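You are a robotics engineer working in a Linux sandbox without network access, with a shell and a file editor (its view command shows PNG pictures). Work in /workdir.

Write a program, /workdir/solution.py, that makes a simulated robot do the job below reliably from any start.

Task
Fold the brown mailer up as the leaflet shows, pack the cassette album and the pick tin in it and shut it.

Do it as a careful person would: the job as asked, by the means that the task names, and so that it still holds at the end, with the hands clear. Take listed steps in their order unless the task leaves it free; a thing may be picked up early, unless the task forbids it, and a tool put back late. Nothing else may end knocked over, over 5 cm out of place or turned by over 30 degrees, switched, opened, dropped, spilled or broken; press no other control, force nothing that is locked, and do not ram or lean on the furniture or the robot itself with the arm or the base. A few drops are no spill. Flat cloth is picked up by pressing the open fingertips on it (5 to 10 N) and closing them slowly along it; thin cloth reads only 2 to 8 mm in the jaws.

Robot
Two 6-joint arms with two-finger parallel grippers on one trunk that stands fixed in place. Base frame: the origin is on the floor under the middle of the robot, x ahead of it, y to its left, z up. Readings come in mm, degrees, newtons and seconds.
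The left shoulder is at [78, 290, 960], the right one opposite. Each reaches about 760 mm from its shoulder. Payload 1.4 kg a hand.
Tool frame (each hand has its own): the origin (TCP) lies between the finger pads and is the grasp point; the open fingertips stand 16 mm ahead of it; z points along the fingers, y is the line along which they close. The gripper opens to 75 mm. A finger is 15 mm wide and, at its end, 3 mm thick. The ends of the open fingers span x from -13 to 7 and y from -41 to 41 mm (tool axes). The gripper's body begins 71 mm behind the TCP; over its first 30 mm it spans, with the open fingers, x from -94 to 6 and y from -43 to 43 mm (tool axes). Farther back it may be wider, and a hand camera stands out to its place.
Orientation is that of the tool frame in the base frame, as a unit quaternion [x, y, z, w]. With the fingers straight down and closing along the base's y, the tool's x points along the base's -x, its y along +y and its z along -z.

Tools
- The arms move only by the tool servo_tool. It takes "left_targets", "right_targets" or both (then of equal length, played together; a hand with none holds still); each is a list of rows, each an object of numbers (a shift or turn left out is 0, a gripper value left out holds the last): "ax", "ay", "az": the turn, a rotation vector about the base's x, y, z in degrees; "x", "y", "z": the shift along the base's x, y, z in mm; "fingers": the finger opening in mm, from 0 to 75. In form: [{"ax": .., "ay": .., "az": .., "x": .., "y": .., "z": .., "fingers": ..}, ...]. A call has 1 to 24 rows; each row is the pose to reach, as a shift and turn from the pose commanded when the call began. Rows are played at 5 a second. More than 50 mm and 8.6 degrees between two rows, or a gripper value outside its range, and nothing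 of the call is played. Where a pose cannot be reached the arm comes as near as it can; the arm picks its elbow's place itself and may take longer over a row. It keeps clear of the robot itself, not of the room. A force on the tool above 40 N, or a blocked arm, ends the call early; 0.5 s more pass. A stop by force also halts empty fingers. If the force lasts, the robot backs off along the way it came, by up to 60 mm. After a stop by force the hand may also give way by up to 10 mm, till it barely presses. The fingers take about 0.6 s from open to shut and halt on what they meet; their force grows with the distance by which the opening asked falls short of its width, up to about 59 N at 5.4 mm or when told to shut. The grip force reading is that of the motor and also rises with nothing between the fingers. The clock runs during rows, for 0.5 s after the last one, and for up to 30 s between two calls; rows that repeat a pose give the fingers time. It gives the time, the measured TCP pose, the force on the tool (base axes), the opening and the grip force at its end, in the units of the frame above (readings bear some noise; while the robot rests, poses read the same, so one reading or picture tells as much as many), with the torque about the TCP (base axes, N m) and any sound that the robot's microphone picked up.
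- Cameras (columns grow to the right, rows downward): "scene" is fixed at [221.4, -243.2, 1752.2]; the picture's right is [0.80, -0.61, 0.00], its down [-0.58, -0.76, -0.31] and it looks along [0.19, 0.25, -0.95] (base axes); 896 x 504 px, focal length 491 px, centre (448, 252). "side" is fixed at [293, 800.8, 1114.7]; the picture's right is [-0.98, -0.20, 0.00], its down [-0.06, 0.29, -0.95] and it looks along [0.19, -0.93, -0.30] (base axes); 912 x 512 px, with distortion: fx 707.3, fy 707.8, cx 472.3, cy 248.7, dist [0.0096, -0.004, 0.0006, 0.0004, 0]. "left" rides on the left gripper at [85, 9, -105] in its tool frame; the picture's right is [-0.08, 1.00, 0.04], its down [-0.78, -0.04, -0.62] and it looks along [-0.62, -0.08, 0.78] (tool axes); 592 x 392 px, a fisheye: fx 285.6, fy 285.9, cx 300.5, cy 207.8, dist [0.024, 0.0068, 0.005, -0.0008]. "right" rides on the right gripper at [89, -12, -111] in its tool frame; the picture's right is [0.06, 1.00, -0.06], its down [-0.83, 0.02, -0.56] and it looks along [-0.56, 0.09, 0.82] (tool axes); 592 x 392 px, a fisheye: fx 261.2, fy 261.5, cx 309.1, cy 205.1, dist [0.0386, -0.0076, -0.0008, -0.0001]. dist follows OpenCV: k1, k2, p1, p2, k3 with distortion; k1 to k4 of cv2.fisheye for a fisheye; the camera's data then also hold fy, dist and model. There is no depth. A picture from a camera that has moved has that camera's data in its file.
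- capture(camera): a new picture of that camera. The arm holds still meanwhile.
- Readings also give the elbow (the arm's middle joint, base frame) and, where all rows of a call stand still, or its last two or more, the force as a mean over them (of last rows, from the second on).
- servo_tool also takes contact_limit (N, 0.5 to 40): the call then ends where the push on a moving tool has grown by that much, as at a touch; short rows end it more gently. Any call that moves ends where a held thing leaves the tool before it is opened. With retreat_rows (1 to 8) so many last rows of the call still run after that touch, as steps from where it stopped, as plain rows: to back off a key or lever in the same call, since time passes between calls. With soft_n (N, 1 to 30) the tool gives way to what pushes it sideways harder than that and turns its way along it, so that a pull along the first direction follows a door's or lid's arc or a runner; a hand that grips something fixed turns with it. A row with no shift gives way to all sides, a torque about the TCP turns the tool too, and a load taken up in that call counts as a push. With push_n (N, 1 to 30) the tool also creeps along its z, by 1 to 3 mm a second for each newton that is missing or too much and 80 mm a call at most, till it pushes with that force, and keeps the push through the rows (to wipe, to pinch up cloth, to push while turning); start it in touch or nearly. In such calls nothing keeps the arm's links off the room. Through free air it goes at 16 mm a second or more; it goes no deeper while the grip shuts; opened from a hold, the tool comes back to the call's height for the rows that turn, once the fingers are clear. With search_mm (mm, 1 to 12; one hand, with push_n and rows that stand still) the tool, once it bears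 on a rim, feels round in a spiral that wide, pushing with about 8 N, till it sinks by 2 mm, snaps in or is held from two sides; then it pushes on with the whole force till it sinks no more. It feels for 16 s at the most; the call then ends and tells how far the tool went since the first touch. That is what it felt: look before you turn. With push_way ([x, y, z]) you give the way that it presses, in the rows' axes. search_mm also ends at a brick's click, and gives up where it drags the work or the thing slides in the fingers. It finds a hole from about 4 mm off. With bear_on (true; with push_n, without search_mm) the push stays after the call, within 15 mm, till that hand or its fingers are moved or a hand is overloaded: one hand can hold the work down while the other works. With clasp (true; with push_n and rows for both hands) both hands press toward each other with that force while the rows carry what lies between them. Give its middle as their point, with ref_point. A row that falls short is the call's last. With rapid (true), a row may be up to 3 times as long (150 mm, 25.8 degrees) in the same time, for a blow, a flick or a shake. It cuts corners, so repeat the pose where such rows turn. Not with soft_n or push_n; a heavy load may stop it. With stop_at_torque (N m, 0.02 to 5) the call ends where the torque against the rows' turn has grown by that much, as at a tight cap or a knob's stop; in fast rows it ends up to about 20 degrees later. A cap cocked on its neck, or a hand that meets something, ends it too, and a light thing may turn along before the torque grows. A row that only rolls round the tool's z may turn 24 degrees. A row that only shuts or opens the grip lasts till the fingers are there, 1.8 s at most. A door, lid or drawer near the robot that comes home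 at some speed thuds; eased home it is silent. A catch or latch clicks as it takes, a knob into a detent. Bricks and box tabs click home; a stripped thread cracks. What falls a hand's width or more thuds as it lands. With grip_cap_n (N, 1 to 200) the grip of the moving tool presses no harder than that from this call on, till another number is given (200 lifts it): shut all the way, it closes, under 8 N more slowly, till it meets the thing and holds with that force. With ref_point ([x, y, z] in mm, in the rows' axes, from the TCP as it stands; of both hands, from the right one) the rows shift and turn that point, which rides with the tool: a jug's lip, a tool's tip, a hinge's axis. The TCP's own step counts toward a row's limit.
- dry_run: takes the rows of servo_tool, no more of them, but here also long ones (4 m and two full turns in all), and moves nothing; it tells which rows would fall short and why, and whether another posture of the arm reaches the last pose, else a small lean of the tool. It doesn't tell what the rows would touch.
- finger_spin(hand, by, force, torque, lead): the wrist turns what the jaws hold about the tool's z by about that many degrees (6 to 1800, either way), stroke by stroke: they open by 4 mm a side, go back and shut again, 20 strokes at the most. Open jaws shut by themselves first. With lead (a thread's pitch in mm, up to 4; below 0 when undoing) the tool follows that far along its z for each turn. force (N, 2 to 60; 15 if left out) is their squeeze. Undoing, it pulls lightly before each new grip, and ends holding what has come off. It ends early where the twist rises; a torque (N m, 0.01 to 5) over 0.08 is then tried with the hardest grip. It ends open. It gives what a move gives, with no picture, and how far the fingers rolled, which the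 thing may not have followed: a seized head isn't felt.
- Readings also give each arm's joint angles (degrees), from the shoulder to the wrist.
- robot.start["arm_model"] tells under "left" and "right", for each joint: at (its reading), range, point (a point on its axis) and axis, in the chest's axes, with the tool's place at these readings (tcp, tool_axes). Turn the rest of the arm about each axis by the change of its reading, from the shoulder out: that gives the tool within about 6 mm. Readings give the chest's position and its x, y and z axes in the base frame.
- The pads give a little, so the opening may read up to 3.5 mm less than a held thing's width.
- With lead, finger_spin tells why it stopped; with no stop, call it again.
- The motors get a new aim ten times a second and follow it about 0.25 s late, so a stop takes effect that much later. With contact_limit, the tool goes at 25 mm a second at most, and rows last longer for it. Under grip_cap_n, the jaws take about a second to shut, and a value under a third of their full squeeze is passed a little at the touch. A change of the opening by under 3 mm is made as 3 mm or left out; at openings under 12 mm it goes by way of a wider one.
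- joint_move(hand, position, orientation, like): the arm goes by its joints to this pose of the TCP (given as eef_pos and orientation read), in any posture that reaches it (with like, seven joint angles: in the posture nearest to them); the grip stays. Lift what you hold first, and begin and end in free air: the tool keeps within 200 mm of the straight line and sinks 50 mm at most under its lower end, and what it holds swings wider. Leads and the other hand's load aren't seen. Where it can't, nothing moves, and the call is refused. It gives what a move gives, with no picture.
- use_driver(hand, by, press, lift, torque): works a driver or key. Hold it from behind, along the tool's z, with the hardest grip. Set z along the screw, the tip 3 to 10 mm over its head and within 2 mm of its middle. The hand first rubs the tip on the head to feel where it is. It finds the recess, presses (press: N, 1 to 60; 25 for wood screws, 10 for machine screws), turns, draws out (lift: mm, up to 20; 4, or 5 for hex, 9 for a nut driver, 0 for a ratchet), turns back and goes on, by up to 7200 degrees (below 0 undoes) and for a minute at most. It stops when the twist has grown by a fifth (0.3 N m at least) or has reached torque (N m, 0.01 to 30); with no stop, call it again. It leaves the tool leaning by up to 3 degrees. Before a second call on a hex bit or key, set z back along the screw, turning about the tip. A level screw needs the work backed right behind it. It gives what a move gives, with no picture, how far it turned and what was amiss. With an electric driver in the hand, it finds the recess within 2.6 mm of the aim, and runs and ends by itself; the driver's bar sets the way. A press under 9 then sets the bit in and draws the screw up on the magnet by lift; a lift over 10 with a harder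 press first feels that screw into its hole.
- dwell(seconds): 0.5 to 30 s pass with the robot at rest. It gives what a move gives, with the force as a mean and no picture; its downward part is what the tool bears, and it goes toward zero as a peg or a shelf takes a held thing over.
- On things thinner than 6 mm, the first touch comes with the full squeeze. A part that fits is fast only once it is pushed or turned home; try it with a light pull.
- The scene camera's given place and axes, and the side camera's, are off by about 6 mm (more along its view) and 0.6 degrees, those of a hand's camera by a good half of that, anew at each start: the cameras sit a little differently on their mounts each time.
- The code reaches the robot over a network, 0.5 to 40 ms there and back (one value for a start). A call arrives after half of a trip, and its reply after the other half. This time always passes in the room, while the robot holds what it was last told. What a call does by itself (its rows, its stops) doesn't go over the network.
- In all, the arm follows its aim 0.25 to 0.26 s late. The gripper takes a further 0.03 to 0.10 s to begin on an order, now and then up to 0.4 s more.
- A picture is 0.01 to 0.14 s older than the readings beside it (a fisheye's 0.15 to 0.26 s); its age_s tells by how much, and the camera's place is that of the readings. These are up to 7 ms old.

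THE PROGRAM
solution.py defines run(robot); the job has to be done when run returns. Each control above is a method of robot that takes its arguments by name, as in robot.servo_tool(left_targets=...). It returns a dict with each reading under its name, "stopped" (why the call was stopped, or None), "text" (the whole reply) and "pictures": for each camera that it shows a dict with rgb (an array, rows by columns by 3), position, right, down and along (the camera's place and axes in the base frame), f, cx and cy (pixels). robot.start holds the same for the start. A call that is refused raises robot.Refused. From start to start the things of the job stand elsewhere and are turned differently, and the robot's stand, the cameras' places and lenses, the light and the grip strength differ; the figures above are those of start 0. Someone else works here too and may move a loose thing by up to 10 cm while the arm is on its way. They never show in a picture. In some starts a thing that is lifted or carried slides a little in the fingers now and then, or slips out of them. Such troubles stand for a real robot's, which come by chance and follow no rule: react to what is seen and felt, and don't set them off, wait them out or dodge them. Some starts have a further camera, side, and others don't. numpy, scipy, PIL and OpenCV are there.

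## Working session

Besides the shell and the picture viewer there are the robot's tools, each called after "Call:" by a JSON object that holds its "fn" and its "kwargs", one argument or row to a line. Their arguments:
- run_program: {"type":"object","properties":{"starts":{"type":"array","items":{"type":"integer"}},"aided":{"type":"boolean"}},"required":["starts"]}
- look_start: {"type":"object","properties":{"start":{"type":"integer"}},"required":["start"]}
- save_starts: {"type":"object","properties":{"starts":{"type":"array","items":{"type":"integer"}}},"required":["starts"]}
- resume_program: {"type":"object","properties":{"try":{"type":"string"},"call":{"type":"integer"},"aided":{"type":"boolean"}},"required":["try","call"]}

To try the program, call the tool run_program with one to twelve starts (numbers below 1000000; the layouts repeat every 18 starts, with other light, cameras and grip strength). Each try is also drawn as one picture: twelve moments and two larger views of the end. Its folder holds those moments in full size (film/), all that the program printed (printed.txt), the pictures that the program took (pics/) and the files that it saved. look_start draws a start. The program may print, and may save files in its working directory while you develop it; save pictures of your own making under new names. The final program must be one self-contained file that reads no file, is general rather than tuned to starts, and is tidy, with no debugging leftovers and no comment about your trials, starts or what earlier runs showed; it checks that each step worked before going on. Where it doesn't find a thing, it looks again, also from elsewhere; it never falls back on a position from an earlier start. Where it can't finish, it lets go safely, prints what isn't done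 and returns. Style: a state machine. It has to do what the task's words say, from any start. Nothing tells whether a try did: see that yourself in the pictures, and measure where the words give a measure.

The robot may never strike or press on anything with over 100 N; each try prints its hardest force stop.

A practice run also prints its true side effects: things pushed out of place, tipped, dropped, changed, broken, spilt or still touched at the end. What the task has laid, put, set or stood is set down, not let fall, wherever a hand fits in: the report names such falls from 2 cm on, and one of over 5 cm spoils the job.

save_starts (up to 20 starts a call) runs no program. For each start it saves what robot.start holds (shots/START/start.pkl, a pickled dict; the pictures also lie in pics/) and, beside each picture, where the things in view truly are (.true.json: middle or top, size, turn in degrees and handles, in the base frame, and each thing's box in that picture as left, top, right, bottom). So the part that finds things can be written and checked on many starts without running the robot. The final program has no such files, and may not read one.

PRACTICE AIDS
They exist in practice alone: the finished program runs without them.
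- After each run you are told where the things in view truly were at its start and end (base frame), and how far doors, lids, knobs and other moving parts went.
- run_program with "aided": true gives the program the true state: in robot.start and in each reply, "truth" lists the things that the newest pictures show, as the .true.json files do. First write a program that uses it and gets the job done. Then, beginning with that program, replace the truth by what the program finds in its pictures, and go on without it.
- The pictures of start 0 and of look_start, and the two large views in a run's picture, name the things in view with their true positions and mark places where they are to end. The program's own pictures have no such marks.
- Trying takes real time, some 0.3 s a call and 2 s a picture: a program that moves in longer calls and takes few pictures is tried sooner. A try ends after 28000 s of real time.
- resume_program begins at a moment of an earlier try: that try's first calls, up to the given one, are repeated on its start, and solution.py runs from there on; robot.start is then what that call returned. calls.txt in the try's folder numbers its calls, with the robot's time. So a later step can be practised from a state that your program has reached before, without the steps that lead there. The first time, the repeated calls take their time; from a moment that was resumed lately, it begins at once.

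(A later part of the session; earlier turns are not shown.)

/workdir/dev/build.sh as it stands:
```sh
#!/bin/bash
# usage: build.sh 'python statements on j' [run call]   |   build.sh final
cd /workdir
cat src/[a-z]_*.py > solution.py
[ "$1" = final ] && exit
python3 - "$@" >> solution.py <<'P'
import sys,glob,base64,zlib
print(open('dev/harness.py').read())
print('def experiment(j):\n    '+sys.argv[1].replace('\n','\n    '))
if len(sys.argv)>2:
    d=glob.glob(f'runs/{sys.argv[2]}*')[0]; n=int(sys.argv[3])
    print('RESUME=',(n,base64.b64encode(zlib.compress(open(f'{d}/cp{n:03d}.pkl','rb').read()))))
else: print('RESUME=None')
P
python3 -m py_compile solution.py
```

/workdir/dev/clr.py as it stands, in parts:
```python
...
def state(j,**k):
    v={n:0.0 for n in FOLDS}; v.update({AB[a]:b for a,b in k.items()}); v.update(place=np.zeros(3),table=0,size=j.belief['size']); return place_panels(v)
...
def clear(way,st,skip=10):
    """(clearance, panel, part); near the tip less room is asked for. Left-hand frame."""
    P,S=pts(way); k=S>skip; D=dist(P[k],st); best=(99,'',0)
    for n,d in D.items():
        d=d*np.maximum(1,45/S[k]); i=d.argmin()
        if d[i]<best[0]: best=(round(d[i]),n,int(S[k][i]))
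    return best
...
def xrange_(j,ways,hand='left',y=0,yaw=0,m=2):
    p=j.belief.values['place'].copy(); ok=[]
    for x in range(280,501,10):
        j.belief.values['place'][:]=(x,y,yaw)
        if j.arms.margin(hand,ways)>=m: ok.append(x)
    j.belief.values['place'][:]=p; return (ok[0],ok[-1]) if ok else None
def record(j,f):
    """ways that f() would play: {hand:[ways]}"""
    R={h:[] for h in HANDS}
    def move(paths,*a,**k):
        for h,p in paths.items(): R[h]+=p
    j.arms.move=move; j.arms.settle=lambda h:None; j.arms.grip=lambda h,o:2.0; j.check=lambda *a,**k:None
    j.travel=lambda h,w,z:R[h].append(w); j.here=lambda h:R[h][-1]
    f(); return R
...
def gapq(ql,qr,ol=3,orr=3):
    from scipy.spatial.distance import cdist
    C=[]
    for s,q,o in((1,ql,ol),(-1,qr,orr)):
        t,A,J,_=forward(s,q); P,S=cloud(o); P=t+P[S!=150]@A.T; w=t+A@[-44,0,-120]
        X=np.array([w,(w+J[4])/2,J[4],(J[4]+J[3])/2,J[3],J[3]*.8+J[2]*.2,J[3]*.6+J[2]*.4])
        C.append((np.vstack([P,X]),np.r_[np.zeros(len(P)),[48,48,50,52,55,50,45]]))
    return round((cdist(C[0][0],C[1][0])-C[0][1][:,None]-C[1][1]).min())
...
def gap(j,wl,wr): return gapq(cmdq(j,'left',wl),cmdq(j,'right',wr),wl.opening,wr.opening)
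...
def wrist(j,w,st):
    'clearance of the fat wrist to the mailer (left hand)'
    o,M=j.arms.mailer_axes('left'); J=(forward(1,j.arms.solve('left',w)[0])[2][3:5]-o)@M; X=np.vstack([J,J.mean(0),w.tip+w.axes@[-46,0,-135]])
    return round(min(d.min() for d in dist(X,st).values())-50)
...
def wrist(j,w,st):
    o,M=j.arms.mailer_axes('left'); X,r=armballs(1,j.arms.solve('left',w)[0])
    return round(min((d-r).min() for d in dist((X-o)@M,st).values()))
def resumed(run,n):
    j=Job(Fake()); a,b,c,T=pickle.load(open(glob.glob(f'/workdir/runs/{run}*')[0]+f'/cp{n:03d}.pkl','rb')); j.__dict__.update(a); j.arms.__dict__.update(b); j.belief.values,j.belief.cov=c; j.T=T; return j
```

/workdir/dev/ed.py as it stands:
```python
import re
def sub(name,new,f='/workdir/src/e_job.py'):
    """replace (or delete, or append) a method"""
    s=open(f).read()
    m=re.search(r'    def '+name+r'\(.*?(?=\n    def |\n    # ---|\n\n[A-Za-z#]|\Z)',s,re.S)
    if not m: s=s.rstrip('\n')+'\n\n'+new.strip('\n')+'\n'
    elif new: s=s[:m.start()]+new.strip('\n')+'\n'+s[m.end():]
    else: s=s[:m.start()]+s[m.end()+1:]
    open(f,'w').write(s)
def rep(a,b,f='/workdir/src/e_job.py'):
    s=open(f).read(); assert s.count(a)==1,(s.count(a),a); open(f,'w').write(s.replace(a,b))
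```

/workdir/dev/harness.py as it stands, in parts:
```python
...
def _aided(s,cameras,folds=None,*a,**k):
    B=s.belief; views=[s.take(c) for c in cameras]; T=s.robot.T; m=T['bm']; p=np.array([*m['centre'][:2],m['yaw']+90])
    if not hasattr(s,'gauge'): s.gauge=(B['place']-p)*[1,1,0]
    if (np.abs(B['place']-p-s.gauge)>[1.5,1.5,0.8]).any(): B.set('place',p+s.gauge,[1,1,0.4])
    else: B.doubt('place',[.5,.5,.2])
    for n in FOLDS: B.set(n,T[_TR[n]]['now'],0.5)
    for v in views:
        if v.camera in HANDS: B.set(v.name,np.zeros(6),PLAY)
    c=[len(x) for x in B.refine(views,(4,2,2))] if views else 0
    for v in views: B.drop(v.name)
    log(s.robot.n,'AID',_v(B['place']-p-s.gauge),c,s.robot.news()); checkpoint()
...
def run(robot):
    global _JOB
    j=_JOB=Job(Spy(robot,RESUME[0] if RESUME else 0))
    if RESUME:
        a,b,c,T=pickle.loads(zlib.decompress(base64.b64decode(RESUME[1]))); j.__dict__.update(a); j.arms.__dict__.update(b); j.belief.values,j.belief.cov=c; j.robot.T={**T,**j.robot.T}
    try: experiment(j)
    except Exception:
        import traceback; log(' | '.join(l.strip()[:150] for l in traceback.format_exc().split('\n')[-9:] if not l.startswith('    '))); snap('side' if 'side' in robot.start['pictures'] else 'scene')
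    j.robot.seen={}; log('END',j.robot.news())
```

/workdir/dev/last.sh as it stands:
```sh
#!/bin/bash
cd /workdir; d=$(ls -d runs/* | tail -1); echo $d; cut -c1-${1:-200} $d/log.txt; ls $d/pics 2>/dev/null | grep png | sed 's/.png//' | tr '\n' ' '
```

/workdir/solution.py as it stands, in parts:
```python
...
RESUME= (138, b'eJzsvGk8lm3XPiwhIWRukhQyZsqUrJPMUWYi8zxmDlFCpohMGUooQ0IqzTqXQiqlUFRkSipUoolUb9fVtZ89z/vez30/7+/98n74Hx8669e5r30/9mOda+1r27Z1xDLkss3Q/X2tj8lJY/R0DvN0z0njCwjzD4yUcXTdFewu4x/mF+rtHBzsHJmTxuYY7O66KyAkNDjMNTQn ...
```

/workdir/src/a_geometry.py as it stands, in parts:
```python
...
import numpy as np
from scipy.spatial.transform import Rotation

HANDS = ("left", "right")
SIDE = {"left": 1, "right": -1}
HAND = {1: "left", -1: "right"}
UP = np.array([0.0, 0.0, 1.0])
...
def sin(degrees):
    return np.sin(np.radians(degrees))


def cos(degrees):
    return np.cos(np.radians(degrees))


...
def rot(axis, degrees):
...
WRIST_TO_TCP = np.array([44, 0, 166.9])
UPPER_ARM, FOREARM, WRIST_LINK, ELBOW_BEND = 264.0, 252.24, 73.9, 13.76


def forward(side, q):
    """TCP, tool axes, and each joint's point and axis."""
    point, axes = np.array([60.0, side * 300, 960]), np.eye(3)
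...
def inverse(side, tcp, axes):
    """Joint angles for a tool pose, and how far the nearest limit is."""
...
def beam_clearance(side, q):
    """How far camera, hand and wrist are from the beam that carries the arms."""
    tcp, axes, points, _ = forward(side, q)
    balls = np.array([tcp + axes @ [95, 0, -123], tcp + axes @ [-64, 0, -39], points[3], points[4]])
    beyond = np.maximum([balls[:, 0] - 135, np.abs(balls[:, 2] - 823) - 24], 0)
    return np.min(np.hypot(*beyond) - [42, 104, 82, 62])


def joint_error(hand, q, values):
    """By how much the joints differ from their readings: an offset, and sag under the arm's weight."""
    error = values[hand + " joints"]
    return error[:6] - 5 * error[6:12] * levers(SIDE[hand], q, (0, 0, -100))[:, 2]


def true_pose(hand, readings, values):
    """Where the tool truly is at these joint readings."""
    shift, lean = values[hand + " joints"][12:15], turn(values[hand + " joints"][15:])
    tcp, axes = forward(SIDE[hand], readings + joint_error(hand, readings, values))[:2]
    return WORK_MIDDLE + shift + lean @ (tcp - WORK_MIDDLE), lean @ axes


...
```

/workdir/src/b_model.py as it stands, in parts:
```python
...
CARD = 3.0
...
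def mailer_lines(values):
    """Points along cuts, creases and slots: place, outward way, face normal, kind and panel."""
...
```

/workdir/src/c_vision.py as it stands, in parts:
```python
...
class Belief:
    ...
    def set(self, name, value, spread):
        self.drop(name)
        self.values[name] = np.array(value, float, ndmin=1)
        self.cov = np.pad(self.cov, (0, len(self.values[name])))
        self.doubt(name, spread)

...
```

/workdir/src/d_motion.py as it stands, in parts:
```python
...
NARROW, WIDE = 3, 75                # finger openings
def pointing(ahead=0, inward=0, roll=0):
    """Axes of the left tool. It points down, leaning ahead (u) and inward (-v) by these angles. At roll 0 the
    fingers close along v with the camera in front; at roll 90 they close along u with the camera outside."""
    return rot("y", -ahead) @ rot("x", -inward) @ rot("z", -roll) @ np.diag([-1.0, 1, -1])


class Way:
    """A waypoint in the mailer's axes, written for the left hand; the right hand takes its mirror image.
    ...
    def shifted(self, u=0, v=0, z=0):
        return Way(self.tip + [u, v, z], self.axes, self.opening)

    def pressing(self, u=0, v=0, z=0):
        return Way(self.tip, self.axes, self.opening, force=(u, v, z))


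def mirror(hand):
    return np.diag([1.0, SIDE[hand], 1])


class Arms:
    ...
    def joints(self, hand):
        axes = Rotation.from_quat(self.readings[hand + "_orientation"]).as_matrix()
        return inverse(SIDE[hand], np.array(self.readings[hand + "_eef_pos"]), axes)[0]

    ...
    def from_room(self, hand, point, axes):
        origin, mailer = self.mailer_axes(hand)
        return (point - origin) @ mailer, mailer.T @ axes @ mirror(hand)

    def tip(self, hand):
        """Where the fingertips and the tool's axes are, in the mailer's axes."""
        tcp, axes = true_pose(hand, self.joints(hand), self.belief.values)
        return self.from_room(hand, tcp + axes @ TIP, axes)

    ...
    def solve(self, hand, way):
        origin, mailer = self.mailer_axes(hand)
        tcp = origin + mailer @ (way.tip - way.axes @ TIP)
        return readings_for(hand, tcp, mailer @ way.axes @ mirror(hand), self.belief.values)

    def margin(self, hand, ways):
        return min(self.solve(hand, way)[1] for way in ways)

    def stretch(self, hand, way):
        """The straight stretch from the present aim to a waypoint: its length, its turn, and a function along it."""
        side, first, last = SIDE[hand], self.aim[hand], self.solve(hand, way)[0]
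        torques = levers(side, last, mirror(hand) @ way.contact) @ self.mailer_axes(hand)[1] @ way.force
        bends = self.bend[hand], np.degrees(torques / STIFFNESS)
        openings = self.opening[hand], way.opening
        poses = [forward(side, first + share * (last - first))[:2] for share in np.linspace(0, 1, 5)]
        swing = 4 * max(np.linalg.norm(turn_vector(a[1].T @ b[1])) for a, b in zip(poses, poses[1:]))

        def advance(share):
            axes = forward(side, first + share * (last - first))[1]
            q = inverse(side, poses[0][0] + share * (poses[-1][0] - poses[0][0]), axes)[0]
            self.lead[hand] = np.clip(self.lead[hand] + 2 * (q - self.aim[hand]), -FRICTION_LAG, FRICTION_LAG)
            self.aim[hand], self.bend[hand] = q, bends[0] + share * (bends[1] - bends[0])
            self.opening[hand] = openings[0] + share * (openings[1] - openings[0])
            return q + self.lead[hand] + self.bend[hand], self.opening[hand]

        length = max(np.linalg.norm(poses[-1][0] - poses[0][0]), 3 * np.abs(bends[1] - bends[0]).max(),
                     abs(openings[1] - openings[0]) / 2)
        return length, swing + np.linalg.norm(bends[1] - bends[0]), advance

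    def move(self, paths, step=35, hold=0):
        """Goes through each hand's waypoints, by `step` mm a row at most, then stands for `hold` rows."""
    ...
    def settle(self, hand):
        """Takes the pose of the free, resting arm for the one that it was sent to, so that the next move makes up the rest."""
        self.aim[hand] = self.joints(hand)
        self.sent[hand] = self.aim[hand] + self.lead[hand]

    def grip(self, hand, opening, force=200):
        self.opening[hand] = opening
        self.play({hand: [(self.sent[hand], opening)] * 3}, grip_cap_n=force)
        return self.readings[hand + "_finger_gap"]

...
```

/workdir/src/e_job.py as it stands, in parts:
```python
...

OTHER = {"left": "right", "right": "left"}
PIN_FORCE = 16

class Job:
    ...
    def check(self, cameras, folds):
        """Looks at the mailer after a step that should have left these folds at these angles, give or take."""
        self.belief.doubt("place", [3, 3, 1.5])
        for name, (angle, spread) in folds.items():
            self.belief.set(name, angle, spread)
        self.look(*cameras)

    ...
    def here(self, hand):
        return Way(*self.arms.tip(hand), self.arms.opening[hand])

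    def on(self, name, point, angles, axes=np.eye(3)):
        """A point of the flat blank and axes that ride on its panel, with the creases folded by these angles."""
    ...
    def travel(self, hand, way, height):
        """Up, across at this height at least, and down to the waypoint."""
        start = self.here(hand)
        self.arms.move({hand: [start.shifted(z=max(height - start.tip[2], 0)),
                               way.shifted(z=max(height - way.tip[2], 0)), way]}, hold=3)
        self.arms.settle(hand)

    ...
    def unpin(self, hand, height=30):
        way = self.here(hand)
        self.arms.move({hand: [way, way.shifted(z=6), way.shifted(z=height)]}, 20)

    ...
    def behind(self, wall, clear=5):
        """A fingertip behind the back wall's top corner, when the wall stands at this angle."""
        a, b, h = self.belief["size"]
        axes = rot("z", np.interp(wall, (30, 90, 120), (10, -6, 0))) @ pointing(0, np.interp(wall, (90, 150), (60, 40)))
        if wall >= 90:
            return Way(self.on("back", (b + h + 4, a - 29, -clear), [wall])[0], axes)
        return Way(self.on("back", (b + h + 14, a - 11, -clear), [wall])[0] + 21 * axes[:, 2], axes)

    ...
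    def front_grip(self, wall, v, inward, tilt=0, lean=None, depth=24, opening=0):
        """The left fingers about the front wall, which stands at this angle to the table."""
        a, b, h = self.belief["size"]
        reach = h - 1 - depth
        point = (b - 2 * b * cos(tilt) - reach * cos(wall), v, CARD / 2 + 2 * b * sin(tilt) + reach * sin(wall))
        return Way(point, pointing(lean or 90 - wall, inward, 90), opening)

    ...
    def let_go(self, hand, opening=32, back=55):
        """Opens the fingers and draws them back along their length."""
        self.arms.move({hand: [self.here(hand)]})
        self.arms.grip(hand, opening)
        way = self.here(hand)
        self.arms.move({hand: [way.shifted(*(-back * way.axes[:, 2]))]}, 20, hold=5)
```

View /workdir/v/a.png

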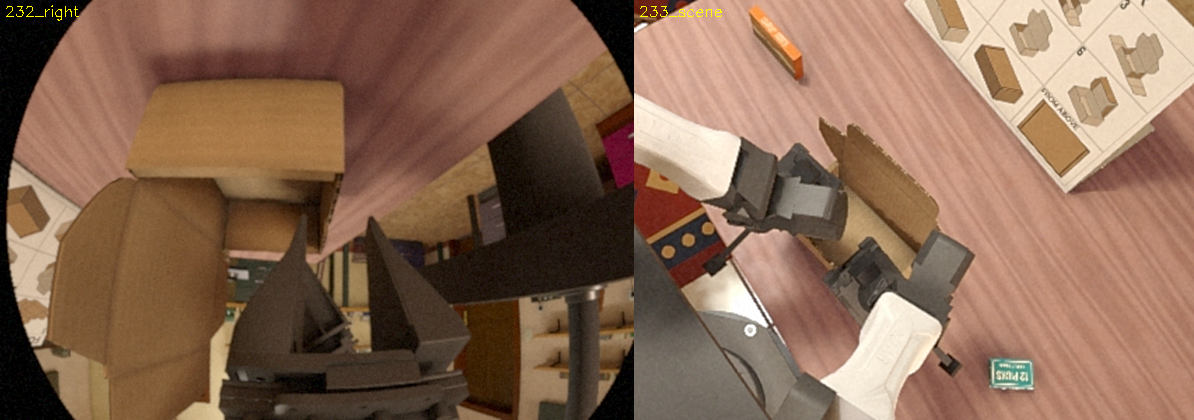

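```bash
cd /workdir && cat > /tmp/e.py <<'E'
import sys; sys.path.insert(0,'/workdir/dev')
from ed import *
sub('grasp','''
    def grasp(self, hand, name):
        """The grip on the cassette, across its thickness, or on the tin, that is best within reach."""
        (x, y, yaw), size = self.belief[name], self.belief[name + " size"]
        if name == "cassette":
            choices = [(rot("z", yaw + swing) @ pointing(lean, 0, 90), size[2] - 26, size[1], lean / 4)
                       for swing in (90, 270) for lean in (0, 4, 8, 12)]
        else:
            choices = [(rot("z", yaw + swing) @ pointing(35), 4, size[1 - swing // 90 % 2], swing % 180 / 9)
                       for swing in (0, 90, 180, 270)]
        ways = [Way(*self.arms.from_room(hand, np.array([x, y, self.belief["table"] + height]), axes), min(width + 35, WIDE))
                for axes, height, width, _ in choices]
        best = np.argmax([min(self.arms.margin(hand, [way, way.back(50)]), 20) - choice[3] for way, choice in zip(ways, choices)])
        return ways[best], choices[best][2]
''')
sub('fetch','''
    def fetch(self, hand, name):
        way, width = self.grasp(hand, name)
        self.travel(hand, way.back(50), 110)
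        self.check([hand], {})
        way, width = self.grasp(hand, name)
        self.arms.move({hand: [way.back(40), way]}, 12, hold=2)
        self.arms.grip(hand, 0, 20)
        self.arms.move({hand: [self.here(hand).shifted(z=70)]}, 20, hold=2)
''')
sub('lay_cassette','''
    def lay_cassette(self, hand):
        """Stands the cassette aslant in the tray, then lets it down along the front finger."""
        b, (_, thickness, height) = self.belief["size"][1], self.belief["cassette size"]
        foot = np.array([b - 20, 0, CARD])

        def at(slope, lean, past, opening):
            axes = pointing(lean, 0, 90)
            return Way(foot + height * np.array([-cos(slope), 0, sin(slope)]) + past * axes[:, 2], axes, opening, -1)

        held = at(48, 42, 26, thickness)
        held.opening = 0
        self.travel(hand, held.shifted(-4, 0, 15), 125)
        self.arms.move({hand: [held]}, 5, hold=2)
        self.arms.move({hand: [at(48, 42, 26, thickness + 6), at(44, 38, 18, 36), at(33, 25, 8, 36), at(28, 25, -10, 36)]}, 4, hold=2)
        self.arms.move({hand: [self.here(hand).back(70)]}, 20, hold=5)
''')
sub('lay_tin','''
    def lay_tin(self, hand):
        """Sets the tin down on the cassette."""
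        b, (_, thickness, height) = self.belief["size"][1], self.belief["cassette size"]
        way = Way((b - 20 - height / 2, 0, CARD + thickness + 4), pointing(35), 0)
        self.travel(hand, way.shifted(z=15), 90)
        self.arms.move({hand: [way, way.pressing(z=-2)]}, 5, hold=2)
        self.let_go(hand, min(self.arms.readings[hand + "_finger_gap"] + 14, WIDE), 80)
''')
rep('''    def pressing(self''','''    def back(self, distance):
        return self.shifted(*(-distance * self.axes[:, 2]))

    def pressing(self''','/workdir/src/d_motion.py')
rep('''        way = self.here(hand)
        self.arms.move({hand: [way.shifted(*(-back * way.axes[:, 2]))]}, 20, hold=5)''','''        self.arms.move({hand: [self.here(hand).back(back)]}, 20, hold=5)''')
rep('''    for v in views:
        if v.camera in HANDS: B.set(v.name''','''    for n,k in(('cassette','ca'),('tin','pt')):
        t=T[k]; B.set(n,np.array([*t['centre'][:2],t['yaw']])+s.gauge,0); B.set(n+' size',t['size'],0)
    for v in views:
        if v.camera in HANDS: B.set(v.name''','/workdir/dev/harness.py')
E
python3 /tmp/e.py && python3 - <<'E'
import sys; sys.path.insert(0,'/workdir/dev')
from clr import *
print(pointing(42,0,90))
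j=resumed('069',187); print(j.gauge,j.belief['table'])
for n,k in(('cassette','ca'),('tin','pt')):
    t=j.T[k]; j.belief.set(n,np.array([*t['centre'][:2],t['yaw']])+j.gauge,0); j.belief.set(n+' size',t['size'],0)
for h,n in(('left','cassette'),('right','tin')):
    w,wd=j.grasp(h,n); print(w.tip,w.axes,wd,j.arms.margin(h,[w,w.back(50),w.shifted(z=70)]))
st=state(j,F=90,B=90,lfe=90,lbe=90,rfe=90,rbe=90,low=90,row=90,lwt=80,rwt=80,liw=99,riw=99)
R=record(j,lambda:j.lay_cassette('left'))
for w in R['left']: print(w.tip,w.opening,clear(w,st),wrist(j,w,st),round(j.arms.margin('left',[w])))
w=Way((3,0,24),pointing(35),55);print(w.tip,w.opening,clear(w,st),wrist(j,w,st),round(j.arms.margin('right',[w,w.back(80)])))
E
```

```text
[[-0.   0.7  0.7]
 [ 1.   0.   0. ]
 [-0.   0.7 -0.7]]
[-6.  2.  0.] 736.333465209478
[133.8 323.4  42. ] [[ 0.1  1.   0. ]
 [ 1.  -0.1  0. ]
 [ 0.   0.  -1. ]] 17.0 20.360258818237938
[ 27.4 296.7   4. ] [[-0.6 -0.7  0.4]
 [-0.6  0.7  0.4]
 [-0.6  0.  -0.8]] 41.0 49.24469978326675
[11.   0.  54.9] 0 (27, 'right inner', 100) 55 52
[15.   0.  39.9] 0 (17, 'right outer', 100) 40 52
[17.2  0.  41.9] 23.0 (12, 'front', 61) 42 52
[13.1  0.  47.1] 36 (10, 'front', 52) 53 55
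[-0.5  0.  40.4] 36 (8, 'front', 43) 45 50
[-11.2   0.   51.6] 36 (13, 'front', 34) 58 48
[-40.7   0.  115. ] 36 (85, 'tuck', 52) 104 38
[ 3.  0. 24.] 55 (18, 'lid', 78) 24 19
```

```bash
cd /workdir && dev/build.sh 'j.check([])
aside=lambda h:j.travel(h,Way((0,200,100),pointing(10,30,30)),90)
aside("right"); aside("left")
j.fetch("left","cassette"); snap("left")
j.lay_cassette("left"); snap("left","side")
aside("left")
j.fetch("right","tin"); snap("right")
j.lay_tin("right"); snap("right")
aside("right"); snap("scene")' 069 187
```

```text
(no output)
```

Call:
{"fn": "resume_program", "kwargs": {
  "try": "069_start0",
  "call": 187,
  "aided": true
}}

```text
start 0: the program ran to its end; ended at 483 s after 29 calls; force stops 0; side effects: order front is still touched; order left inner is still touched; picture: runs/070_start0/film.png
truly, at the start (base frame, mm): brown mailer middle [386.0, 23.0, 739.0], turned -93.0 degrees; cassette album middle [509.0, 304.0, 771.0], turned -88.0 degrees; brown mailer inside top [390.0, 23.0, 740.0], turned -93.0 degrees; pick tin middle [470.0, -324.0, 746.0], turned 140.0 degrees; brown mailer left front ear middle [308.0, 147.0, 739.0], turned to -0.0 degrees (shut 90.0, open 0.0); brown mailer left outer wall middle [393.0, 151.0, 739.0], turned to -0.0 degrees (shut 90.0, open 0.0); brown mailer left wall top middle [394.0, 183.0, 739.0], turned to 0.0 degrees (shut 90.0, open 0.0); brown mailer front wall middle [301.0, 27.0, 739.0], turned to 0.0 degrees (shut 90.0, open 0.0); brown mailer left inner wall middle [396.0, 215.0, 739.0], turned to 0.0 degrees (shut 90.0, open 0.0); brown mailer left back ear middle [477.0, 139.0, 739.0], turned to 0.0 degrees (shut 90.0, open 0.0); brown mailer back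 wall middle [472.0, 19.0, 739.0], turned to -0.0 degrees (shut 90.0, open 0.0); brown mailer right front ear middle [296.0, -93.0, 739.0], turned to -0.0 degrees (shut 90.0, open 0.0); brown mailer right outer wall middle [380.0, -104.0, 739.0], turned to -0.0 degrees (shut 90.0, open 0.0); brown mailer left lid wing middle [562.0, 123.0, 739.0], turned to 0.0 degrees (shut 90.0, open 0.0); brown mailer lid middle [556.0, 15.0, 739.0], turned to -0.0 degrees (shut 90.0, open 0.0); brown mailer right wall top middle [378.0, -137.0, 739.0], turned to 0.0 degrees (shut 90.0, open 0.0)
truly, at the end (base frame, mm): brown mailer middle [353.0, -654.0, 908.0], turned -27.0 degrees; cassette album middle [397.0, -88.0, 746.0], turned -88.0 degrees; pick tin middle [509.0, -344.0, 746.0], turned 149.0 degrees; brown mailer tuck flap middle [349.0, -464.0, 830.0], turned to 1.2 degrees (shut 90.0, open 0.0); brown mailer lid middle [334.0, -541.0, 848.0], turned to -5.1 degrees (shut 90.0, open 0.0); brown mailer left lid wing middle [269.0, -508.0, 929.0], turned to -5.6 degrees (shut 90.0, open 0.0); brown mailer left wall top middle [313.0, -570.0, 969.0], turned to 80.3 degrees (shut 90.0, open 0.0); brown mailer front wall middle [404.0, -632.0, 938.0], turned to 89.9 degrees (shut 90.0, open 0.0); brown mailer left outer wall middle [303.0, -597.0, 977.0], turned to 89.6 degrees (shut 90.0, open 0.0); brown mailer right lid wing middle [402.0, -571.0, 771.0], turned to 17.4 degrees (shut 90.0, open 0.0); brown mailer back wall middle [317.0, -621.0, 866.0], turned to 89.1 degrees (shut 90.0, open 0.0); brown mailer right wall top middle [424.0, -626.0, 826.0], turned to 80.5 degrees (shut 90.0, open 0.0); brown mailer right inner wall middle [415.0, -652.0, 833.0], turned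 to 98.7 degrees (shut 90.0, open 0.0)
truly, parts that move: brown mailer left front ear turns from 90 (shut) to 0 (open) degrees: -0 at the start, -0 to 90 on the way, 89.5 at the end; brown mailer left outer wall turns from 90 (shut) to 0 (open) degrees: -0 at the start, -0 to 90.4 on the way, 89.6 at the end; brown mailer left wall top turns from 90 (shut) to 0 (open) degrees: 0 at the start, 0 to 99.4 on the way, 80.3 at the end; brown mailer front wall turns from 90 (shut) to 0 (open) degrees: 0 at the start, 0 to 91.1 on the way, 89.9 at the end; brown mailer left inner wall turns from 90 (shut) to 0 (open) degrees: 0 at the start, 0 to 109.9 on the way, 98.9 at the end; brown mailer left back ear turns from 90 (shut) to 0 (open) degrees: 0 at the start, 0 to 90 on the way, 89.5 at the end; brown mailer back wall turns from 90 (shut) to 0 (open) degrees: -0 at the start, -0 to 90.9 on the way, 89.1 at the end; brown mailer right front ear turns from 90 (shut) to 0 (open) degrees: -0 at the start, -0 to 90 on the way, 89.5 at the end
```

```bash
cd /workdir && dev/last.sh
```

```text
runs/070_start0
187 AID (-0.2 -1.0 0.2) 0 bm=[411,-31,739]-84/0 ca=[509,304,771]-88/0 pt=[470,-324,746]140/0 lfe=90 low=90 lwt=80 F=89 liw=99 lbe=90 B=89 rfe=90 row=90 L=-1 rwt=80 riw=99 rbe=90 rlw=10
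188 travel r(2 200 101) g3 e(2 0 1) F(-2 0 0)  
189 travel l(1 201 101) g4 e(1 1 1) F(1 0 0)  
190 travel l(134 323 91) g52 e(0 -1 -1) F(0 0 0)  
191 AID (-0.1 -1.0 0.2) [4] 
192 fetch l(134 324 42) g52 e(0 1 0) F(0 0 0)  
194 fetch l(135 325 113) g17 e(1 1 2) F(1 0 -1)  ca=[509,305,843]-88/1
195 snap ('left',) 
196 travel l(35 37 106) g17 e(24 37 51) F(-3 18 29)  bm=[407,-196,739]-63/0 ca=[449,14,852]-74/59 pt=[470,-325,746]140/0 B=91 llw=-19 L=-10 rlw=18 T=2
197 lay_cassette l(25 -27 26) g17 e(10 -27 -13) F(-5 4 22)  bm=[316,-276,788]-69/63 ca=[443,-57,767]-87/45 pt=[472,-344,746]150/0 F=90 B=90 llw=-9 L=-4 rlw=17 T=1
198 lay_cassette l(-6 -40 17) g37 e(5 -40 -35) F(3 -1 8)  bm=[316,-280,792]-66/72 ca=[426,-66,755]-86/75 llw=-5 L=-3
199 lay_cassette l(-54 -65 31) g36 e(-25 -38 -51) F(0 0 -1)  bm=[313,-292,794]-60/79 ca=[397,-88,746]-88/90
201 snap ('left', 'side') 
202 travel l(-21 163 54) g4 e(-21 -37 -46) F(1 0 -1)  
203 travel r(4 275 44) g75 e(-3 -1 -1) F(0 0 1)  bm=[295,-303,794]-60/79 F=91 L=-5
204 AID (0.2 0.1 0.1) [4] 
205 fetch r(146 138 18) g75 e(14 13 14) F(-4 -5 19)  bm=[322,-329,798]-60/77 pt=[504,-355,746]150/1 L=-12 rlw=1
207 fetch r(151 148 91) g0 e(2 2 2) F(0 0 -1)  bm=[314,-325,833]-55/89 pt=[509,-344,746]149/0 L=-5 rlw=10
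208 snap ('right',) llw=-6
   ?? 209 ["right hand out of reach, approached as far as the arm can: row 13 (row 13: the arm would meet the robot's body; short by 27.0 mm and 0.0 degrees)"]
209 travel r(10 5 68) g0 e(7 5 29) F(4 2 3) M-11  bm=[165,-402,830]-88/87 F=90 B=89 L=-6 rlw=20
   ?? 210 ["right hand out of reach, approached as far as the arm can: row 1 (row 1: the arm would meet the robot's body; short by 4.0 mm and 0.0 degrees)"]
210 lay_tin r(10 5 68) g0 e(7 5 44) F(3 2 2) M-11  bm=[165,-402,829]-87/87 L=-5
211 let_go r(21 12 115) g0 e(11 7 47) F(0 0 0) M-6  bm=[162,-403,850]-89/88 rlw=18
213 let_go r(-26 9 223) g14 e(5 2 46) F(1 0 -1)  bm=[131,-440,949]-80/82 L=-6 rlw=17
214 snap ('right',) 
   ?? 215 ['right hand out of reach, approached as far as the arm can: row 11 (row 11: joint 4 at its end (1 is at the shoulder); short by 26.0 mm and 6.0 degrees)']
215 travel r(2 180 158) g3 e(2 -20 58) F(-1 -2 -1) M1  bm=[353,-654,908]-27/100 L=-5
216 snap ('scene',) 
END bm=[353,-654,908]-27/100 ca=[397,-88,746]-88/90 pt=[509,-344,746]149/0 lfe=90 low=90 lwt=80 F=90 liw=99 lbe=90 B=89 rfe=90 row=90 llw=-6 L=-5 rwt=80 riw=99 rbe=90 rlw=17 T=1
235_scene 239_left 243_left 249_left 250_side 253_right 258_right 264_right 266_scene 
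```

```bash
cd /workdir && cat > /tmp/e.py <<'E'
import sys; sys.path.insert(0,'/workdir/dev')
from ed import *
G='/workdir/src/a_geometry.py'; M='/workdir/src/d_motion.py'
rep('''def joint_error(''','''def between(side, first, last, share):
    """Joint angles on the straight way of the TCP from one posture to another, and how far the nearest limit is."""
    start, end = forward(side, first)[0], forward(side, last)[0]
    return inverse(side, start + share * (end - start), forward(side, first + share * (last - first))[1])


def joint_error(''',G)
s=open(G).read()
s+='''

def hand_balls(hand, readings, opening, values, load=0):
    """Middles and radii of balls that fill the fingers, the hand with its camera, the wrist, and a load so long."""
    tcp, axes = true_pose(hand, readings, values)
    read, _, points, spins = forward(SIDE[hand], readings)
    balls = np.array([(x, s * (opening / 2 + y), z, r) for x, y, z, r in FINGER_BALLS for s in (-1, 1)] + BODY_BALLS
                     + [(s * load / 4, 0, 15 + load / 12, load / 3) for s in (-1, 1) if load])
    wrist = tcp - read + [points[3], points[4], points[4] + 70 * spins[4], 0.75 * points[3] + 0.25 * points[2]]
    return np.vstack([tcp + balls[:, :3] @ axes.T, wrist]), np.append(balls[:, 3], [42, 38, 38, 40])
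'''
open(G,'w').write(s)
rep('''UPPER_ARM, FOREARM, WRIST_LINK, ELBOW_BEND = 264.0, 252.24, 73.9, 13.76
''','''UPPER_ARM, FOREARM, WRIST_LINK, ELBOW_BEND = 264.0, 252.24, 73.9, 13.76
FINGER_BALLS = [(0, 2, 9, 7), (-6, 4, -8, 12), (-16, 6, -36, 20)]
BODY_BALLS = [(x, y, -90, 32) for x in (-68, -18) for y in (-20, 20)] + [
    (-60, 0, -62, 26), (-44, 0, -130, 32), (88, 0, -112, 28), (40, 0, -132, 15)]
''',G)
rep('''            axes = forward(side, first + share * (last - first))[1]
            q = inverse(side, poses[0][0] + share * (poses[-1][0] - poses[0][0]), axes)[0]
''','''            q = between(side, first, last, share)[0]
''',M)
rep('''    def stretch(self''','''    def crowding(self, hand, ways, obstacles, load):
        """How badly a route comes near these points, the other hand and the ends of the arm's reach."""
        side, other, values, total = SIDE[hand], OTHER[hand], self.belief.values, 0
        middles, sizes = hand_balls(other, self.joints(other), self.opening[other], values)
        obstacles, sizes = np.vstack([middles, obstacles]), np.pad(sizes + 10, (0, len(obstacles)))
        postures = [self.solve(hand, way)[0] for way in ways]
        for start, end, first, last in zip(ways, ways[1:], postures, postures[1:]):
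            length = np.linalg.norm(end.tip - start.tip) + np.abs(last - first).max()
            count = int(length / 20) + 1
            for share in (np.arange(count) + 0.5) / count:
                q, margin = between(side, first, last, share)
                balls, radii = hand_balls(hand, q, start.opening + share * (end.opening - start.opening), values, load)
                room = min((cdist(balls, obstacles) - radii[:, None] - sizes).min() - 20, 3 * margin, beam_clearance(side, q))
                total += length / count * (1 + min(room, 0) ** 2 / 10)
        return total

    def stretch(self''',M)
rep('''from scipy.spatial.transform''','''from scipy.spatial.distance import cdist
from scipy.spatial.transform''',G)
rep('''HAND = {1: "left", -1: "right"}''','''OTHER = {"left": "right", "right": "left"}''',G)
rep('''OTHER = {"left": "right", "right": "left"}
''','')
sub('travel','''
    def obstacles(self):
        return np.vstack([mailer_lines(self.belief.values)[0]] + [block_lines(self.belief.values, name)[0] for name in THINGS])

    def travel(self, hand, way, height, load=0):
        """Up, across at this height at least, and down to the waypoint, by the route that keeps best clear."""
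        start, obstacles, routes = self.here(hand), self.obstacles(), []
        for level in (height, height + 50, height + 100):
            first, last = (end.shifted(z=max(level - end.tip[2], 0)) for end in (start, way))
            routes.append([start, first, last, way])
            for corner in ((-50, 60), (-50, 130), (-40, 200), (0, 250), (90, 240)):
                routes += [[start, first, Way((*corner, level), end.axes, end.opening), last, way] for end in (start, way)]
        best, least = None, np.inf
        for route in sorted(routes, key=route_length):
            crowding = self.arms.crowding(hand, route, obstacles, load) if route_length(route) + 100 < least else np.inf
            if crowding < least:
                best, least = route, crowding
        self.arms.move({hand: best[1:]}, hold=3)
        self.arms.settle(hand)
''')
rep('''def mirror(hand):''','''def route_length(ways):
    return np.linalg.norm(np.diff([way.tip for way in ways], axis=0), axis=1).sum()


def mirror(hand):''',M)
s=open('/workdir/src/b_model.py').read()
s+='''

# ---------------------------------------------------------------- the things to pack

THINGS = {"cassette": (110.0, 17, 70), "tin": (60.0, 40, 16)}      # usual length, width and height


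def block_lines(values, name):
    """Points along the edges of a thing's block: place, the way along the edge, and the normals of its two faces."""
    (x, y, yaw), size = values[name], values[name + " size"]
    axes, rows = rot("z", yaw).T, []
    for k, count in enumerate(np.array(THINGS[name]) // 6):
        along, one, other = np.roll(np.eye(3), -k, 0)
        rows += [(share * along + s * one + t * other, along, s * one, t * other)
                 for share in np.linspace(-0.75, 0.75, int(count)) for s in (-1, 1) for t in (-1, 1)]
    points, *ways = np.swapaxes(rows, 0, 1)
    return [(points + UP) * size / 2 @ axes + np.append([x, y], values["table"]), *(way @ axes for way in ways)]
'''
open('/workdir/src/b_model.py','w').write(s)
rep("self.travel(hand, held.shifted(-4, 0, 15), 125)","self.travel(hand, held.shifted(-4, 0, 15), 125, 120)")
rep("self.travel(hand, way.shifted(z=15), 90)","self.travel(hand, way.shifted(z=15), 90, 60)")
rep("""    if RESUME:
        a,b,c,T""","""    if RESUME:
        a,b,c,T""",'/workdir/dev/harness.py')
E
python3 /tmp/e.py && python3 - <<'E'
import sys,time; sys.path.insert(0,'/workdir/dev')
from clr import *
j=resumed('070',195)
j.arms.joints=lambda h:j.arms.aim[h]
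def mv(p,*a,**k):
    for w in p['left']: print(w.tip)
    raise Failed
j.arms.move=mv
t=time.time()
try: j.lay_cassette('left')
except Failed: print(time.time()-t)
E
dev/build.sh 'j.check([])
aside=lambda h:j.travel(h,Way((0,200,100),pointing(10,30,30)),90)
j.lay_cassette("left"); snap("left","side")
aside("left")
j.fetch("right","tin"); snap("right")
j.lay_tin("right"); snap("right")
aside("right"); snap("scene")' 070 195
```

```text
[134.3 324.  125. ]
[-40. 200. 125.]
[ 11.   0. 125.]
[11.   0.  54.9]
0.6296656131744385
```

Call:
{"fn": "resume_program", "kwargs": {
  "try": "070_start0",
  "call": 195,
  "aided": true
}}

```text
start 0: the program ran to its end; ended at 483 s after 21 calls; force stops 0; side effects: none; picture: runs/071_start0/film.png
truly, at the start (base frame, mm): brown mailer middle [386.0, 23.0, 739.0], turned -93.0 degrees; cassette album middle [509.0, 304.0, 771.0], turned -88.0 degrees; brown mailer inside top [390.0, 23.0, 740.0], turned -93.0 degrees; pick tin middle [470.0, -324.0, 746.0], turned 140.0 degrees; brown mailer left front ear middle [308.0, 147.0, 739.0], turned to -0.0 degrees (shut 90.0, open 0.0); brown mailer left outer wall middle [393.0, 151.0, 739.0], turned to -0.0 degrees (shut 90.0, open 0.0); brown mailer left wall top middle [394.0, 183.0, 739.0], turned to 0.0 degrees (shut 90.0, open 0.0); brown mailer front wall middle [301.0, 27.0, 739.0], turned to 0.0 degrees (shut 90.0, open 0.0); brown mailer left inner wall middle [396.0, 215.0, 739.0], turned to 0.0 degrees (shut 90.0, open 0.0); brown mailer left back ear middle [477.0, 139.0, 739.0], turned to 0.0 degrees (shut 90.0, open 0.0); brown mailer back wall middle [472.0, 19.0, 739.0], turned to -0.0 degrees (shut 90.0, open 0.0); brown mailer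 right front ear middle [296.0, -93.0, 739.0], turned to -0.0 degrees (shut 90.0, open 0.0); brown mailer right outer wall middle [380.0, -104.0, 739.0], turned to -0.0 degrees (shut 90.0, open 0.0); brown mailer left lid wing middle [562.0, 123.0, 739.0], turned to 0.0 degrees (shut 90.0, open 0.0); brown mailer lid middle [556.0, 15.0, 739.0], turned to -0.0 degrees (shut 90.0, open 0.0); brown mailer right wall top middle [378.0, -137.0, 739.0], turned to 0.0 degrees (shut 90.0, open 0.0)
truly, at the end (base frame, mm): brown mailer middle [411.0, -31.0, 739.0], turned -84.0 degrees; cassette album middle [427.0, -31.0, 749.0], turned -83.0 degrees; brown mailer inside top [415.0, -30.0, 740.0], turned -84.0 degrees; pick tin middle [410.0, -31.0, 766.0], turned -173.0 degrees; brown mailer left lid wing middle [458.0, 84.0, 853.0], turned to 0.1 degrees (shut 90.0, open 0.0); brown mailer right lid wing middle [478.0, -132.0, 853.0], turned to 10.0 degrees (shut 90.0, open 0.0); brown mailer left wall top middle [401.0, 64.0, 798.0], turned to 80.1 degrees (shut 90.0, open 0.0); brown mailer right wall top middle [421.0, -125.0, 798.0], turned to 80.3 degrees (shut 90.0, open 0.0); brown mailer left outer wall middle [400.0, 67.0, 768.0], turned to 89.6 degrees (shut 90.0, open 0.0); brown mailer right outer wall middle [422.0, -129.0, 768.0], turned to 89.6 degrees (shut 90.0, open 0.0); brown mailer left inner wall middle [401.0, 60.0, 770.0], turned to 99.1 degrees (shut 90.0, open 0.0); brown mailer left front ear middle [369.0, 61.0, 767.0], turned to 89.5 degrees (shut 90.0, open 0.0); brown mailer right inner wall middle [421.0, -121.0, 770.0], turned to 98.9 degrees (shut 90.0, open 0.0); brown mailer right front ear middle [390.0, -129.0, 767.0], turned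 to 89.5 degrees (shut 90.0, open 0.0); brown mailer right back ear middle [453.0, -122.0, 767.0], turned to 89.5 degrees (shut 90.0, open 0.0); brown mailer lid middle [470.0, -24.0, 852.0], turned to -1.2 degrees (shut 90.0, open 0.0)
truly, parts that move: brown mailer left front ear turns from 90 (shut) to 0 (open) degrees: -0 at the start, -0 to 89.5 on the way, 89.5 at the end; brown mailer left outer wall turns from 90 (shut) to 0 (open) degrees: -0 at the start, -0 to 89.6 on the way, 89.6 at the end; brown mailer left wall top turns from 90 (shut) to 0 (open) degrees: 0 at the start, 0 to 80.1 on the way, 80.1 at the end; brown mailer front wall turns from 90 (shut) to 0 (open) degrees: 0 at the start, 0 to 89.2 on the way, 89.2 at the end; brown mailer left inner wall turns from 90 (shut) to 0 (open) degrees: 0 at the start, 0 to 99.1 on the way, 99.1 at the end; brown mailer left back ear turns from 90 (shut) to 0 (open) degrees: 0 at the start, 0 to 89.5 on the way, 89.5 at the end; brown mailer back wall turns from 90 (shut) to 0 (open) degrees: -0 at the start, -0 to 89.2 on the way, 89.2 at the end; brown mailer right front ear turns from 90 (shut) to 0 (open) degrees: -0 at the start, -0 to 89.5 on the way, 89.5 at the end
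```

```bash
cd /workdir && dev/last.sh
```

```text
runs/071_start0
195 AID (-0.1 -1.0 0.2) 0 bm=[411,-31,739]-84/0 ca=[509,305,843]-88/1 pt=[470,-324,746]140/0 lfe=90 low=90 lwt=80 F=89 liw=99 lbe=90 B=89 rfe=90 row=90 L=-1 rwt=80 riw=99 rbe=90 rlw=10
196 travel l(10 -1 54) g17 e(-1 -1 -1) F(0 0 0)  ca=[423,-32,788]-84/42
197 lay_cassette l(17 2 40) g17 e(2 2 0) F(0 0 0)  ca=[429,-28,774]-84/43
198 lay_cassette l(-10 2 51) g36 e(1 2 0) F(1 0 -1)  ca=[427,-31,749]-83/90
199 lay_cassette l(-37 1 118) g36 e(3 -1 4) F(0 1 -1)  
201 snap ('left', 'side') 
202 travel l(2 202 102) g2 e(2 2 2) F(1 0 0)  
203 travel r(5 274 45) g75 e(-3 -2 0) F(0 1 0)  
204 AID (-0.3 -0.8 0.1) [1] 
205 fetch r(30 298 4) g75 e(3 1 0) F(-1 0 1)  
207 fetch r(35 299 74) g41 e(3 1 0) F(0 0 -1)  pt=[474,-322,816]140/0
208 snap ('right',) 
209 travel r(3 0 37) g41 e(0 0 -2) F(0 0 0)  pt=[411,-31,778]-173/1
210 lay_tin r(1 0 24) g41 e(-2 0 0) F(-2 1 6)  pt=[410,-32,766]-173/1
211 let_go r(2 -1 26) g41 e(1 -1 1) F(0 0 1)  
213 let_go r(-43 0 92) g55 e(2 0 1) F(1 -1 -1)  pt=[410,-31,766]-173/0
214 snap ('right',) 
215 travel r(2 201 102) g3 e(2 1 2) F(-1 0 0)  
216 snap ('scene',) 
END bm=[411,-31,739]-84/0 ca=[427,-31,749]-83/90 pt=[410,-31,766]-173/0 lfe=90 low=90 lwt=80 F=89 liw=99 lbe=90 B=89 rfe=90 row=90 L=-1 rwt=80 riw=99 rbe=90 rlw=10
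245_left 251_left 252_side 255_right 260_right 266_right 268_scene 
```

```bash
cd /workdir && cat > /tmp/e.py <<'E'
import sys; sys.path.insert(0,'/workdir/dev')
from ed import *
sub('fold_wing','''
    def fold_wing(self, hand):
        """One fingertip sweeps the wing round; the other comes to bear on the lid from behind."""
        a, b, h = self.belief["size"]

        def at(wing, lid=6, room=0, force=0, clear=2):
            point, panel = self.on("left wing", (b + 1.85 * h, a + 0.83 * h - 24, -clear), (90, lid, wing))
            axes, back = pointing(6, 58, 90), self.on("lid", (b + 1.85 * h, 0, 0), (90, lid))[0]
            return Way(point, axes, max((back - point) @ axes[:, 1] + room, 13), -1, force * panel[:, 2])

        lid = self.belief["lid"]
        self.travel(hand, at(0, min(lid, 0), clear=18).shifted(v=30, z=15), 120)
        self.arms.move({hand: [at(0, min(lid, 0), clear=18), at(15), at(35), at(55, force=1), at(75, 6, 14, 2), at(95, 6, 14, 3)]}, 10, hold=2)
        self.arms.move({hand: [at(115, 6, 8, 3), at(135, 6, 0, 1), at(150), at(162)]}, 6, hold=5)
        self.arms.move({hand: [at(135, 6, 5), at(105, 6, 12), at(75, 6, 12), at(75, 6, 12).back(50)]}, 12, hold=5)
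        self.check([hand], {hand + " wing": (88, 10), "lid": (0, 8)})
''')
sub('bend_tuck','''
    def bend_tuck(self, hand):
        """Takes the tuck flap from above and breaks its crease."""
        a, b, h = self.belief["size"]
        lid, tuck = self.belief["lid"], self.belief["tuck"]

        def grip(lid, tuck, opening=0, depth=26):
            point = self.on("tuck", (3 * b + 1.83 * h - 6 - depth, a - 55, CARD / 2), (90, lid, tuck))[0]
            return Way(point, pointing(max(lid + tuck, 20), 20, 90), opening)

        self.travel(hand, grip(lid, tuck, 50).back(40), 200)
        self.arms.move({hand: [grip(lid, tuck, 50), grip(12, 8, 24)]}, 10, hold=2)
        self.arms.grip(hand, 0)
        self.arms.move({hand: [grip(8, 30), grip(0, 55), grip(-8, 75), grip(-15, 92)]}, 8, hold=5)
        self.arms.move({hand: [grip(-8, 75), grip(0, 55), grip(0, 52, 40), grip(0, 52, 40, -20)]}, 12, hold=5)
        self.check([hand], {"tuck": (50, 10), "lid": (0, 8)})
''')
E
python3 /tmp/e.py && python3 - <<'E'
import sys,time; sys.path.insert(0,'/workdir/dev')
from clr import *
j=resumed('071',216)
st=state(j,F=90,B=90,lfe=90,lbe=90,rfe=90,rbe=90,low=90,row=90,lwt=80,rwt=80,liw=99,riw=99,llw=170)
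hold=j.front_grip(89,46,38,0,None,28).pressing(z=-12)
for f in (j.fold_wing,j.bend_tuck):
  R=record(j,lambda:f('left'))
  for w in R['left']: print(w.tip,round(w.opening),wrist(j,w,st),[round(j.arms.margin(h,[w])) for h in HANDS],xrange_(j,[w]),gap(j,w,hold),j.arms.solve('left',w)[0].round())
E
```

```text
[ 83.8 153.3 126.5] 13 122 [33, 16] (280, 500) 196 [  5.  30. 104.  26.  33. -67.]
[ 83.8 123.3 111.5] 13 93 [35, 24] (280, 500) 173 [  9.  32. 105.  17.  35. -61.]
[ 51.9 122.9 111. ] 13 90 [35, 23] (280, 500) 157 [ 11.  26. 114.  12.  35. -59.]
[ 43.3 118.7 110.1] 19 86 [36, 24] (280, 500) 150 [ 12.  25. 117.   9.  36. -57.]
[ 38.4 110.7 109.6] 29 79 [36, 27] (280, 500) 138 [ 13.  25. 118.   7.  37. -55.]
[ 42.2  99.8 110. ] 50 67 [37, 30] (280, 500) 124 [ 14.  26. 116.   6.  37. -53.]
[ 41.   87.4 109.9] 52 55 [38, 30] (280, 500) 112 [ 16.  26. 116.   4.  38. -51.]
[ 39.1  74.9 109.7] 44 43 [39, 31] (280, 500) 102 [ 18.  27. 116.   2.  39. -49.]
[ 38.2  63.9 109.6] 30 33 [40, 31] (280, 500) 97 [ 20.  27. 115.   1.  40. -47.]
[ 41.7  57.4 109.9] 23 26 [41, 31] (280, 500) 94 [ 20.  28. 113.   1.  41. -46.]
[ 44.9  53.7 110.3] 16 22 [41, 31] (280, 500) 94 [ 20.  29. 112.   1.  41. -46.]
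[ 40.7  63.9 109.8] 35 32 [40, 31] (280, 500) 97 [ 19.  28. 114.   1.  40. -47.]
[ 40.3  81.  109.8] 49 49 [39, 30] (280, 500) 110 [ 17.  26. 116.   3.  39. -50.]
[ 41.2  99.8 109.9] 48 68 [37, 30] (280, 500) 128 [ 14.  26. 117.   6.  37. -53.]
[ 38.4 142.2 136.2] 48 110 [34, 18] (280, 500) 163 [  8.  20. 116.  19.  34. -62.]
[ 46.7  56.7 226.9] 50 107 [38, 39] (280, 500) 97 [ 37.  25.  77.  52.  87. -47.]
[ 59.6  43.  191.6] 50 70 [44, 46] (280, 500) 85 [ 37.  30.  78.  46.  87. -47.]
[ 26.3  43.  187.9] 24 81 [48, 49] (280, 500) 71 [ 40.  25.  87.  42.  88. -44.]
[ 27.4  43.  185.7] 0 88 [68, 52] (280, 500) 68 [ 46.  17. 107.  18. 103. -48.]
[ 37.8  43.  181.7] 0 87 [54, 39] (280, 500) 44 [ 49.  17. 121.  -9. 115. -56.]
[ 50.5  43.  176.4] 0 82 [47, 32] (280, 500) 23 [ 50.  23. 128. -33. 120. -65.]
[ 62.3  43.  169.9] 0 76 [31, 20] (280, 500) 7 [ 50.  32. 130. -56. 123. -74.]
[ 50.5  43.  176.4] 0 82 [47, 32] (280, 500) 23 [ 50.  23. 128. -33. 120. -65.]
[ 37.8  43.  181.7] 0 87 [54, 39] (280, 500) 44 [ 49.  17. 121.  -9. 115. -56.]
[ 38.5  43.  182.7] 40 85 [57, 42] (280, 500) 50 [ 48.  17. 118.  -4. 112. -54.]
[  2.2  43.  211. ] 40 129 [56, 40] (280, 500) 63 [ 53.  10. 119.   4. 116. -51.]
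```

```bash
cd /workdir && python3 - <<'E'
import sys,time; sys.path.insert(0,'/workdir/dev')
from ed import *
rep("a - 55, CARD / 2), (90, lid, tuck))","a - 48, CARD / 2), (90, lid, tuck))")
rep("pointing(max(lid + tuck, 20), 20, 90)","pointing(max(lid + tuck, 10), 36, 90)")
rep("grip(12, 8, 24)","grip(7, 3, 24)")
rep("grip(-15, 92)","grip(-12, 100)")
from clr import *
j=resumed('071',216)
st=state(j,F=90,B=90,lfe=90,lbe=90,rfe=90,rbe=90,low=90,row=90,lwt=80,rwt=80,liw=99,riw=99,llw=90)
hold=j.front_grip(89,46,38,0,None,28).pressing(z=-12)
for f in (j.bend_tuck,):
  R=record(j,lambda:f('left'))
  for w in R['left']: print(w.tip,round(w.opening),wrist(j,w,st),[round(j.arms.margin(h,[w])) for h in HANDS],xrange_(j,[w]),gap(j,w,hold),j.arms.solve('left',w)[0].round())
E
dev/build.sh 'j.check([])
aside=lambda h:j.travel(h,Way((0,200,100),pointing(10,30,30)),90)
j.hold_front("left"); j.fold_wing("right"); snap("side"); need("rlw",75)
aside("right"); j.let_go("left"); aside("left")
j.hold_front("right"); j.fold_wing("left"); snap("side"); need("llw",75)
j.bend_tuck("left"); snap("side")' 071 216
```

```text
[ 53.9  73.6 223.5] 50 107 [42, 30] (280, 490) 128 [ 26.  23.  83.  48.  63. -52.]
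[ 59.6  50.  191.6] 50 68 [48, 38] (280, 500) 97 [ 28.  27.  84.  42.  64. -50.]
[ 39.5  50.  190.5] 24 70 [51, 41] (280, 500) 94 [ 30.  23.  89.  39.  65. -48.]
[ 27.4  50.  185.7] 0 85 [53, 46] (280, 500) 88 [ 39.   9. 122.   1.  85. -53.]
[ 37.8  50.  181.7] 0 85 [41, 33] (280, 500) 78 [ 42.  11. 134. -25.  94. -62.]
[ 50.5  50.  176.4] 0 66 [36, 27] (280, 500) 60 [ 43.  19. 139. -47.  99. -70.]
[ 56.2  50.  166.8] 0 33 [-2, -11] (460, 500) 39 [ 44.  41. 141. -89. 102. -86.]
[ 50.5  50.  176.4] 0 66 [36, 27] (280, 500) 60 [ 43.  19. 139. -47.  99. -70.]
[ 37.8  50.  181.7] 0 85 [41, 33] (280, 500) 78 [ 42.  11. 134. -25.  94. -62.]
[ 38.5  50.  182.7] 40 83 [43, 36] (280, 500) 74 [ 41.  10. 132. -20.  93. -60.]
[  2.2  50.  211. ] 40 126 [42, 32] (280, 500) 81 [ 46.   2. 133. -13.  97. -58.]
```

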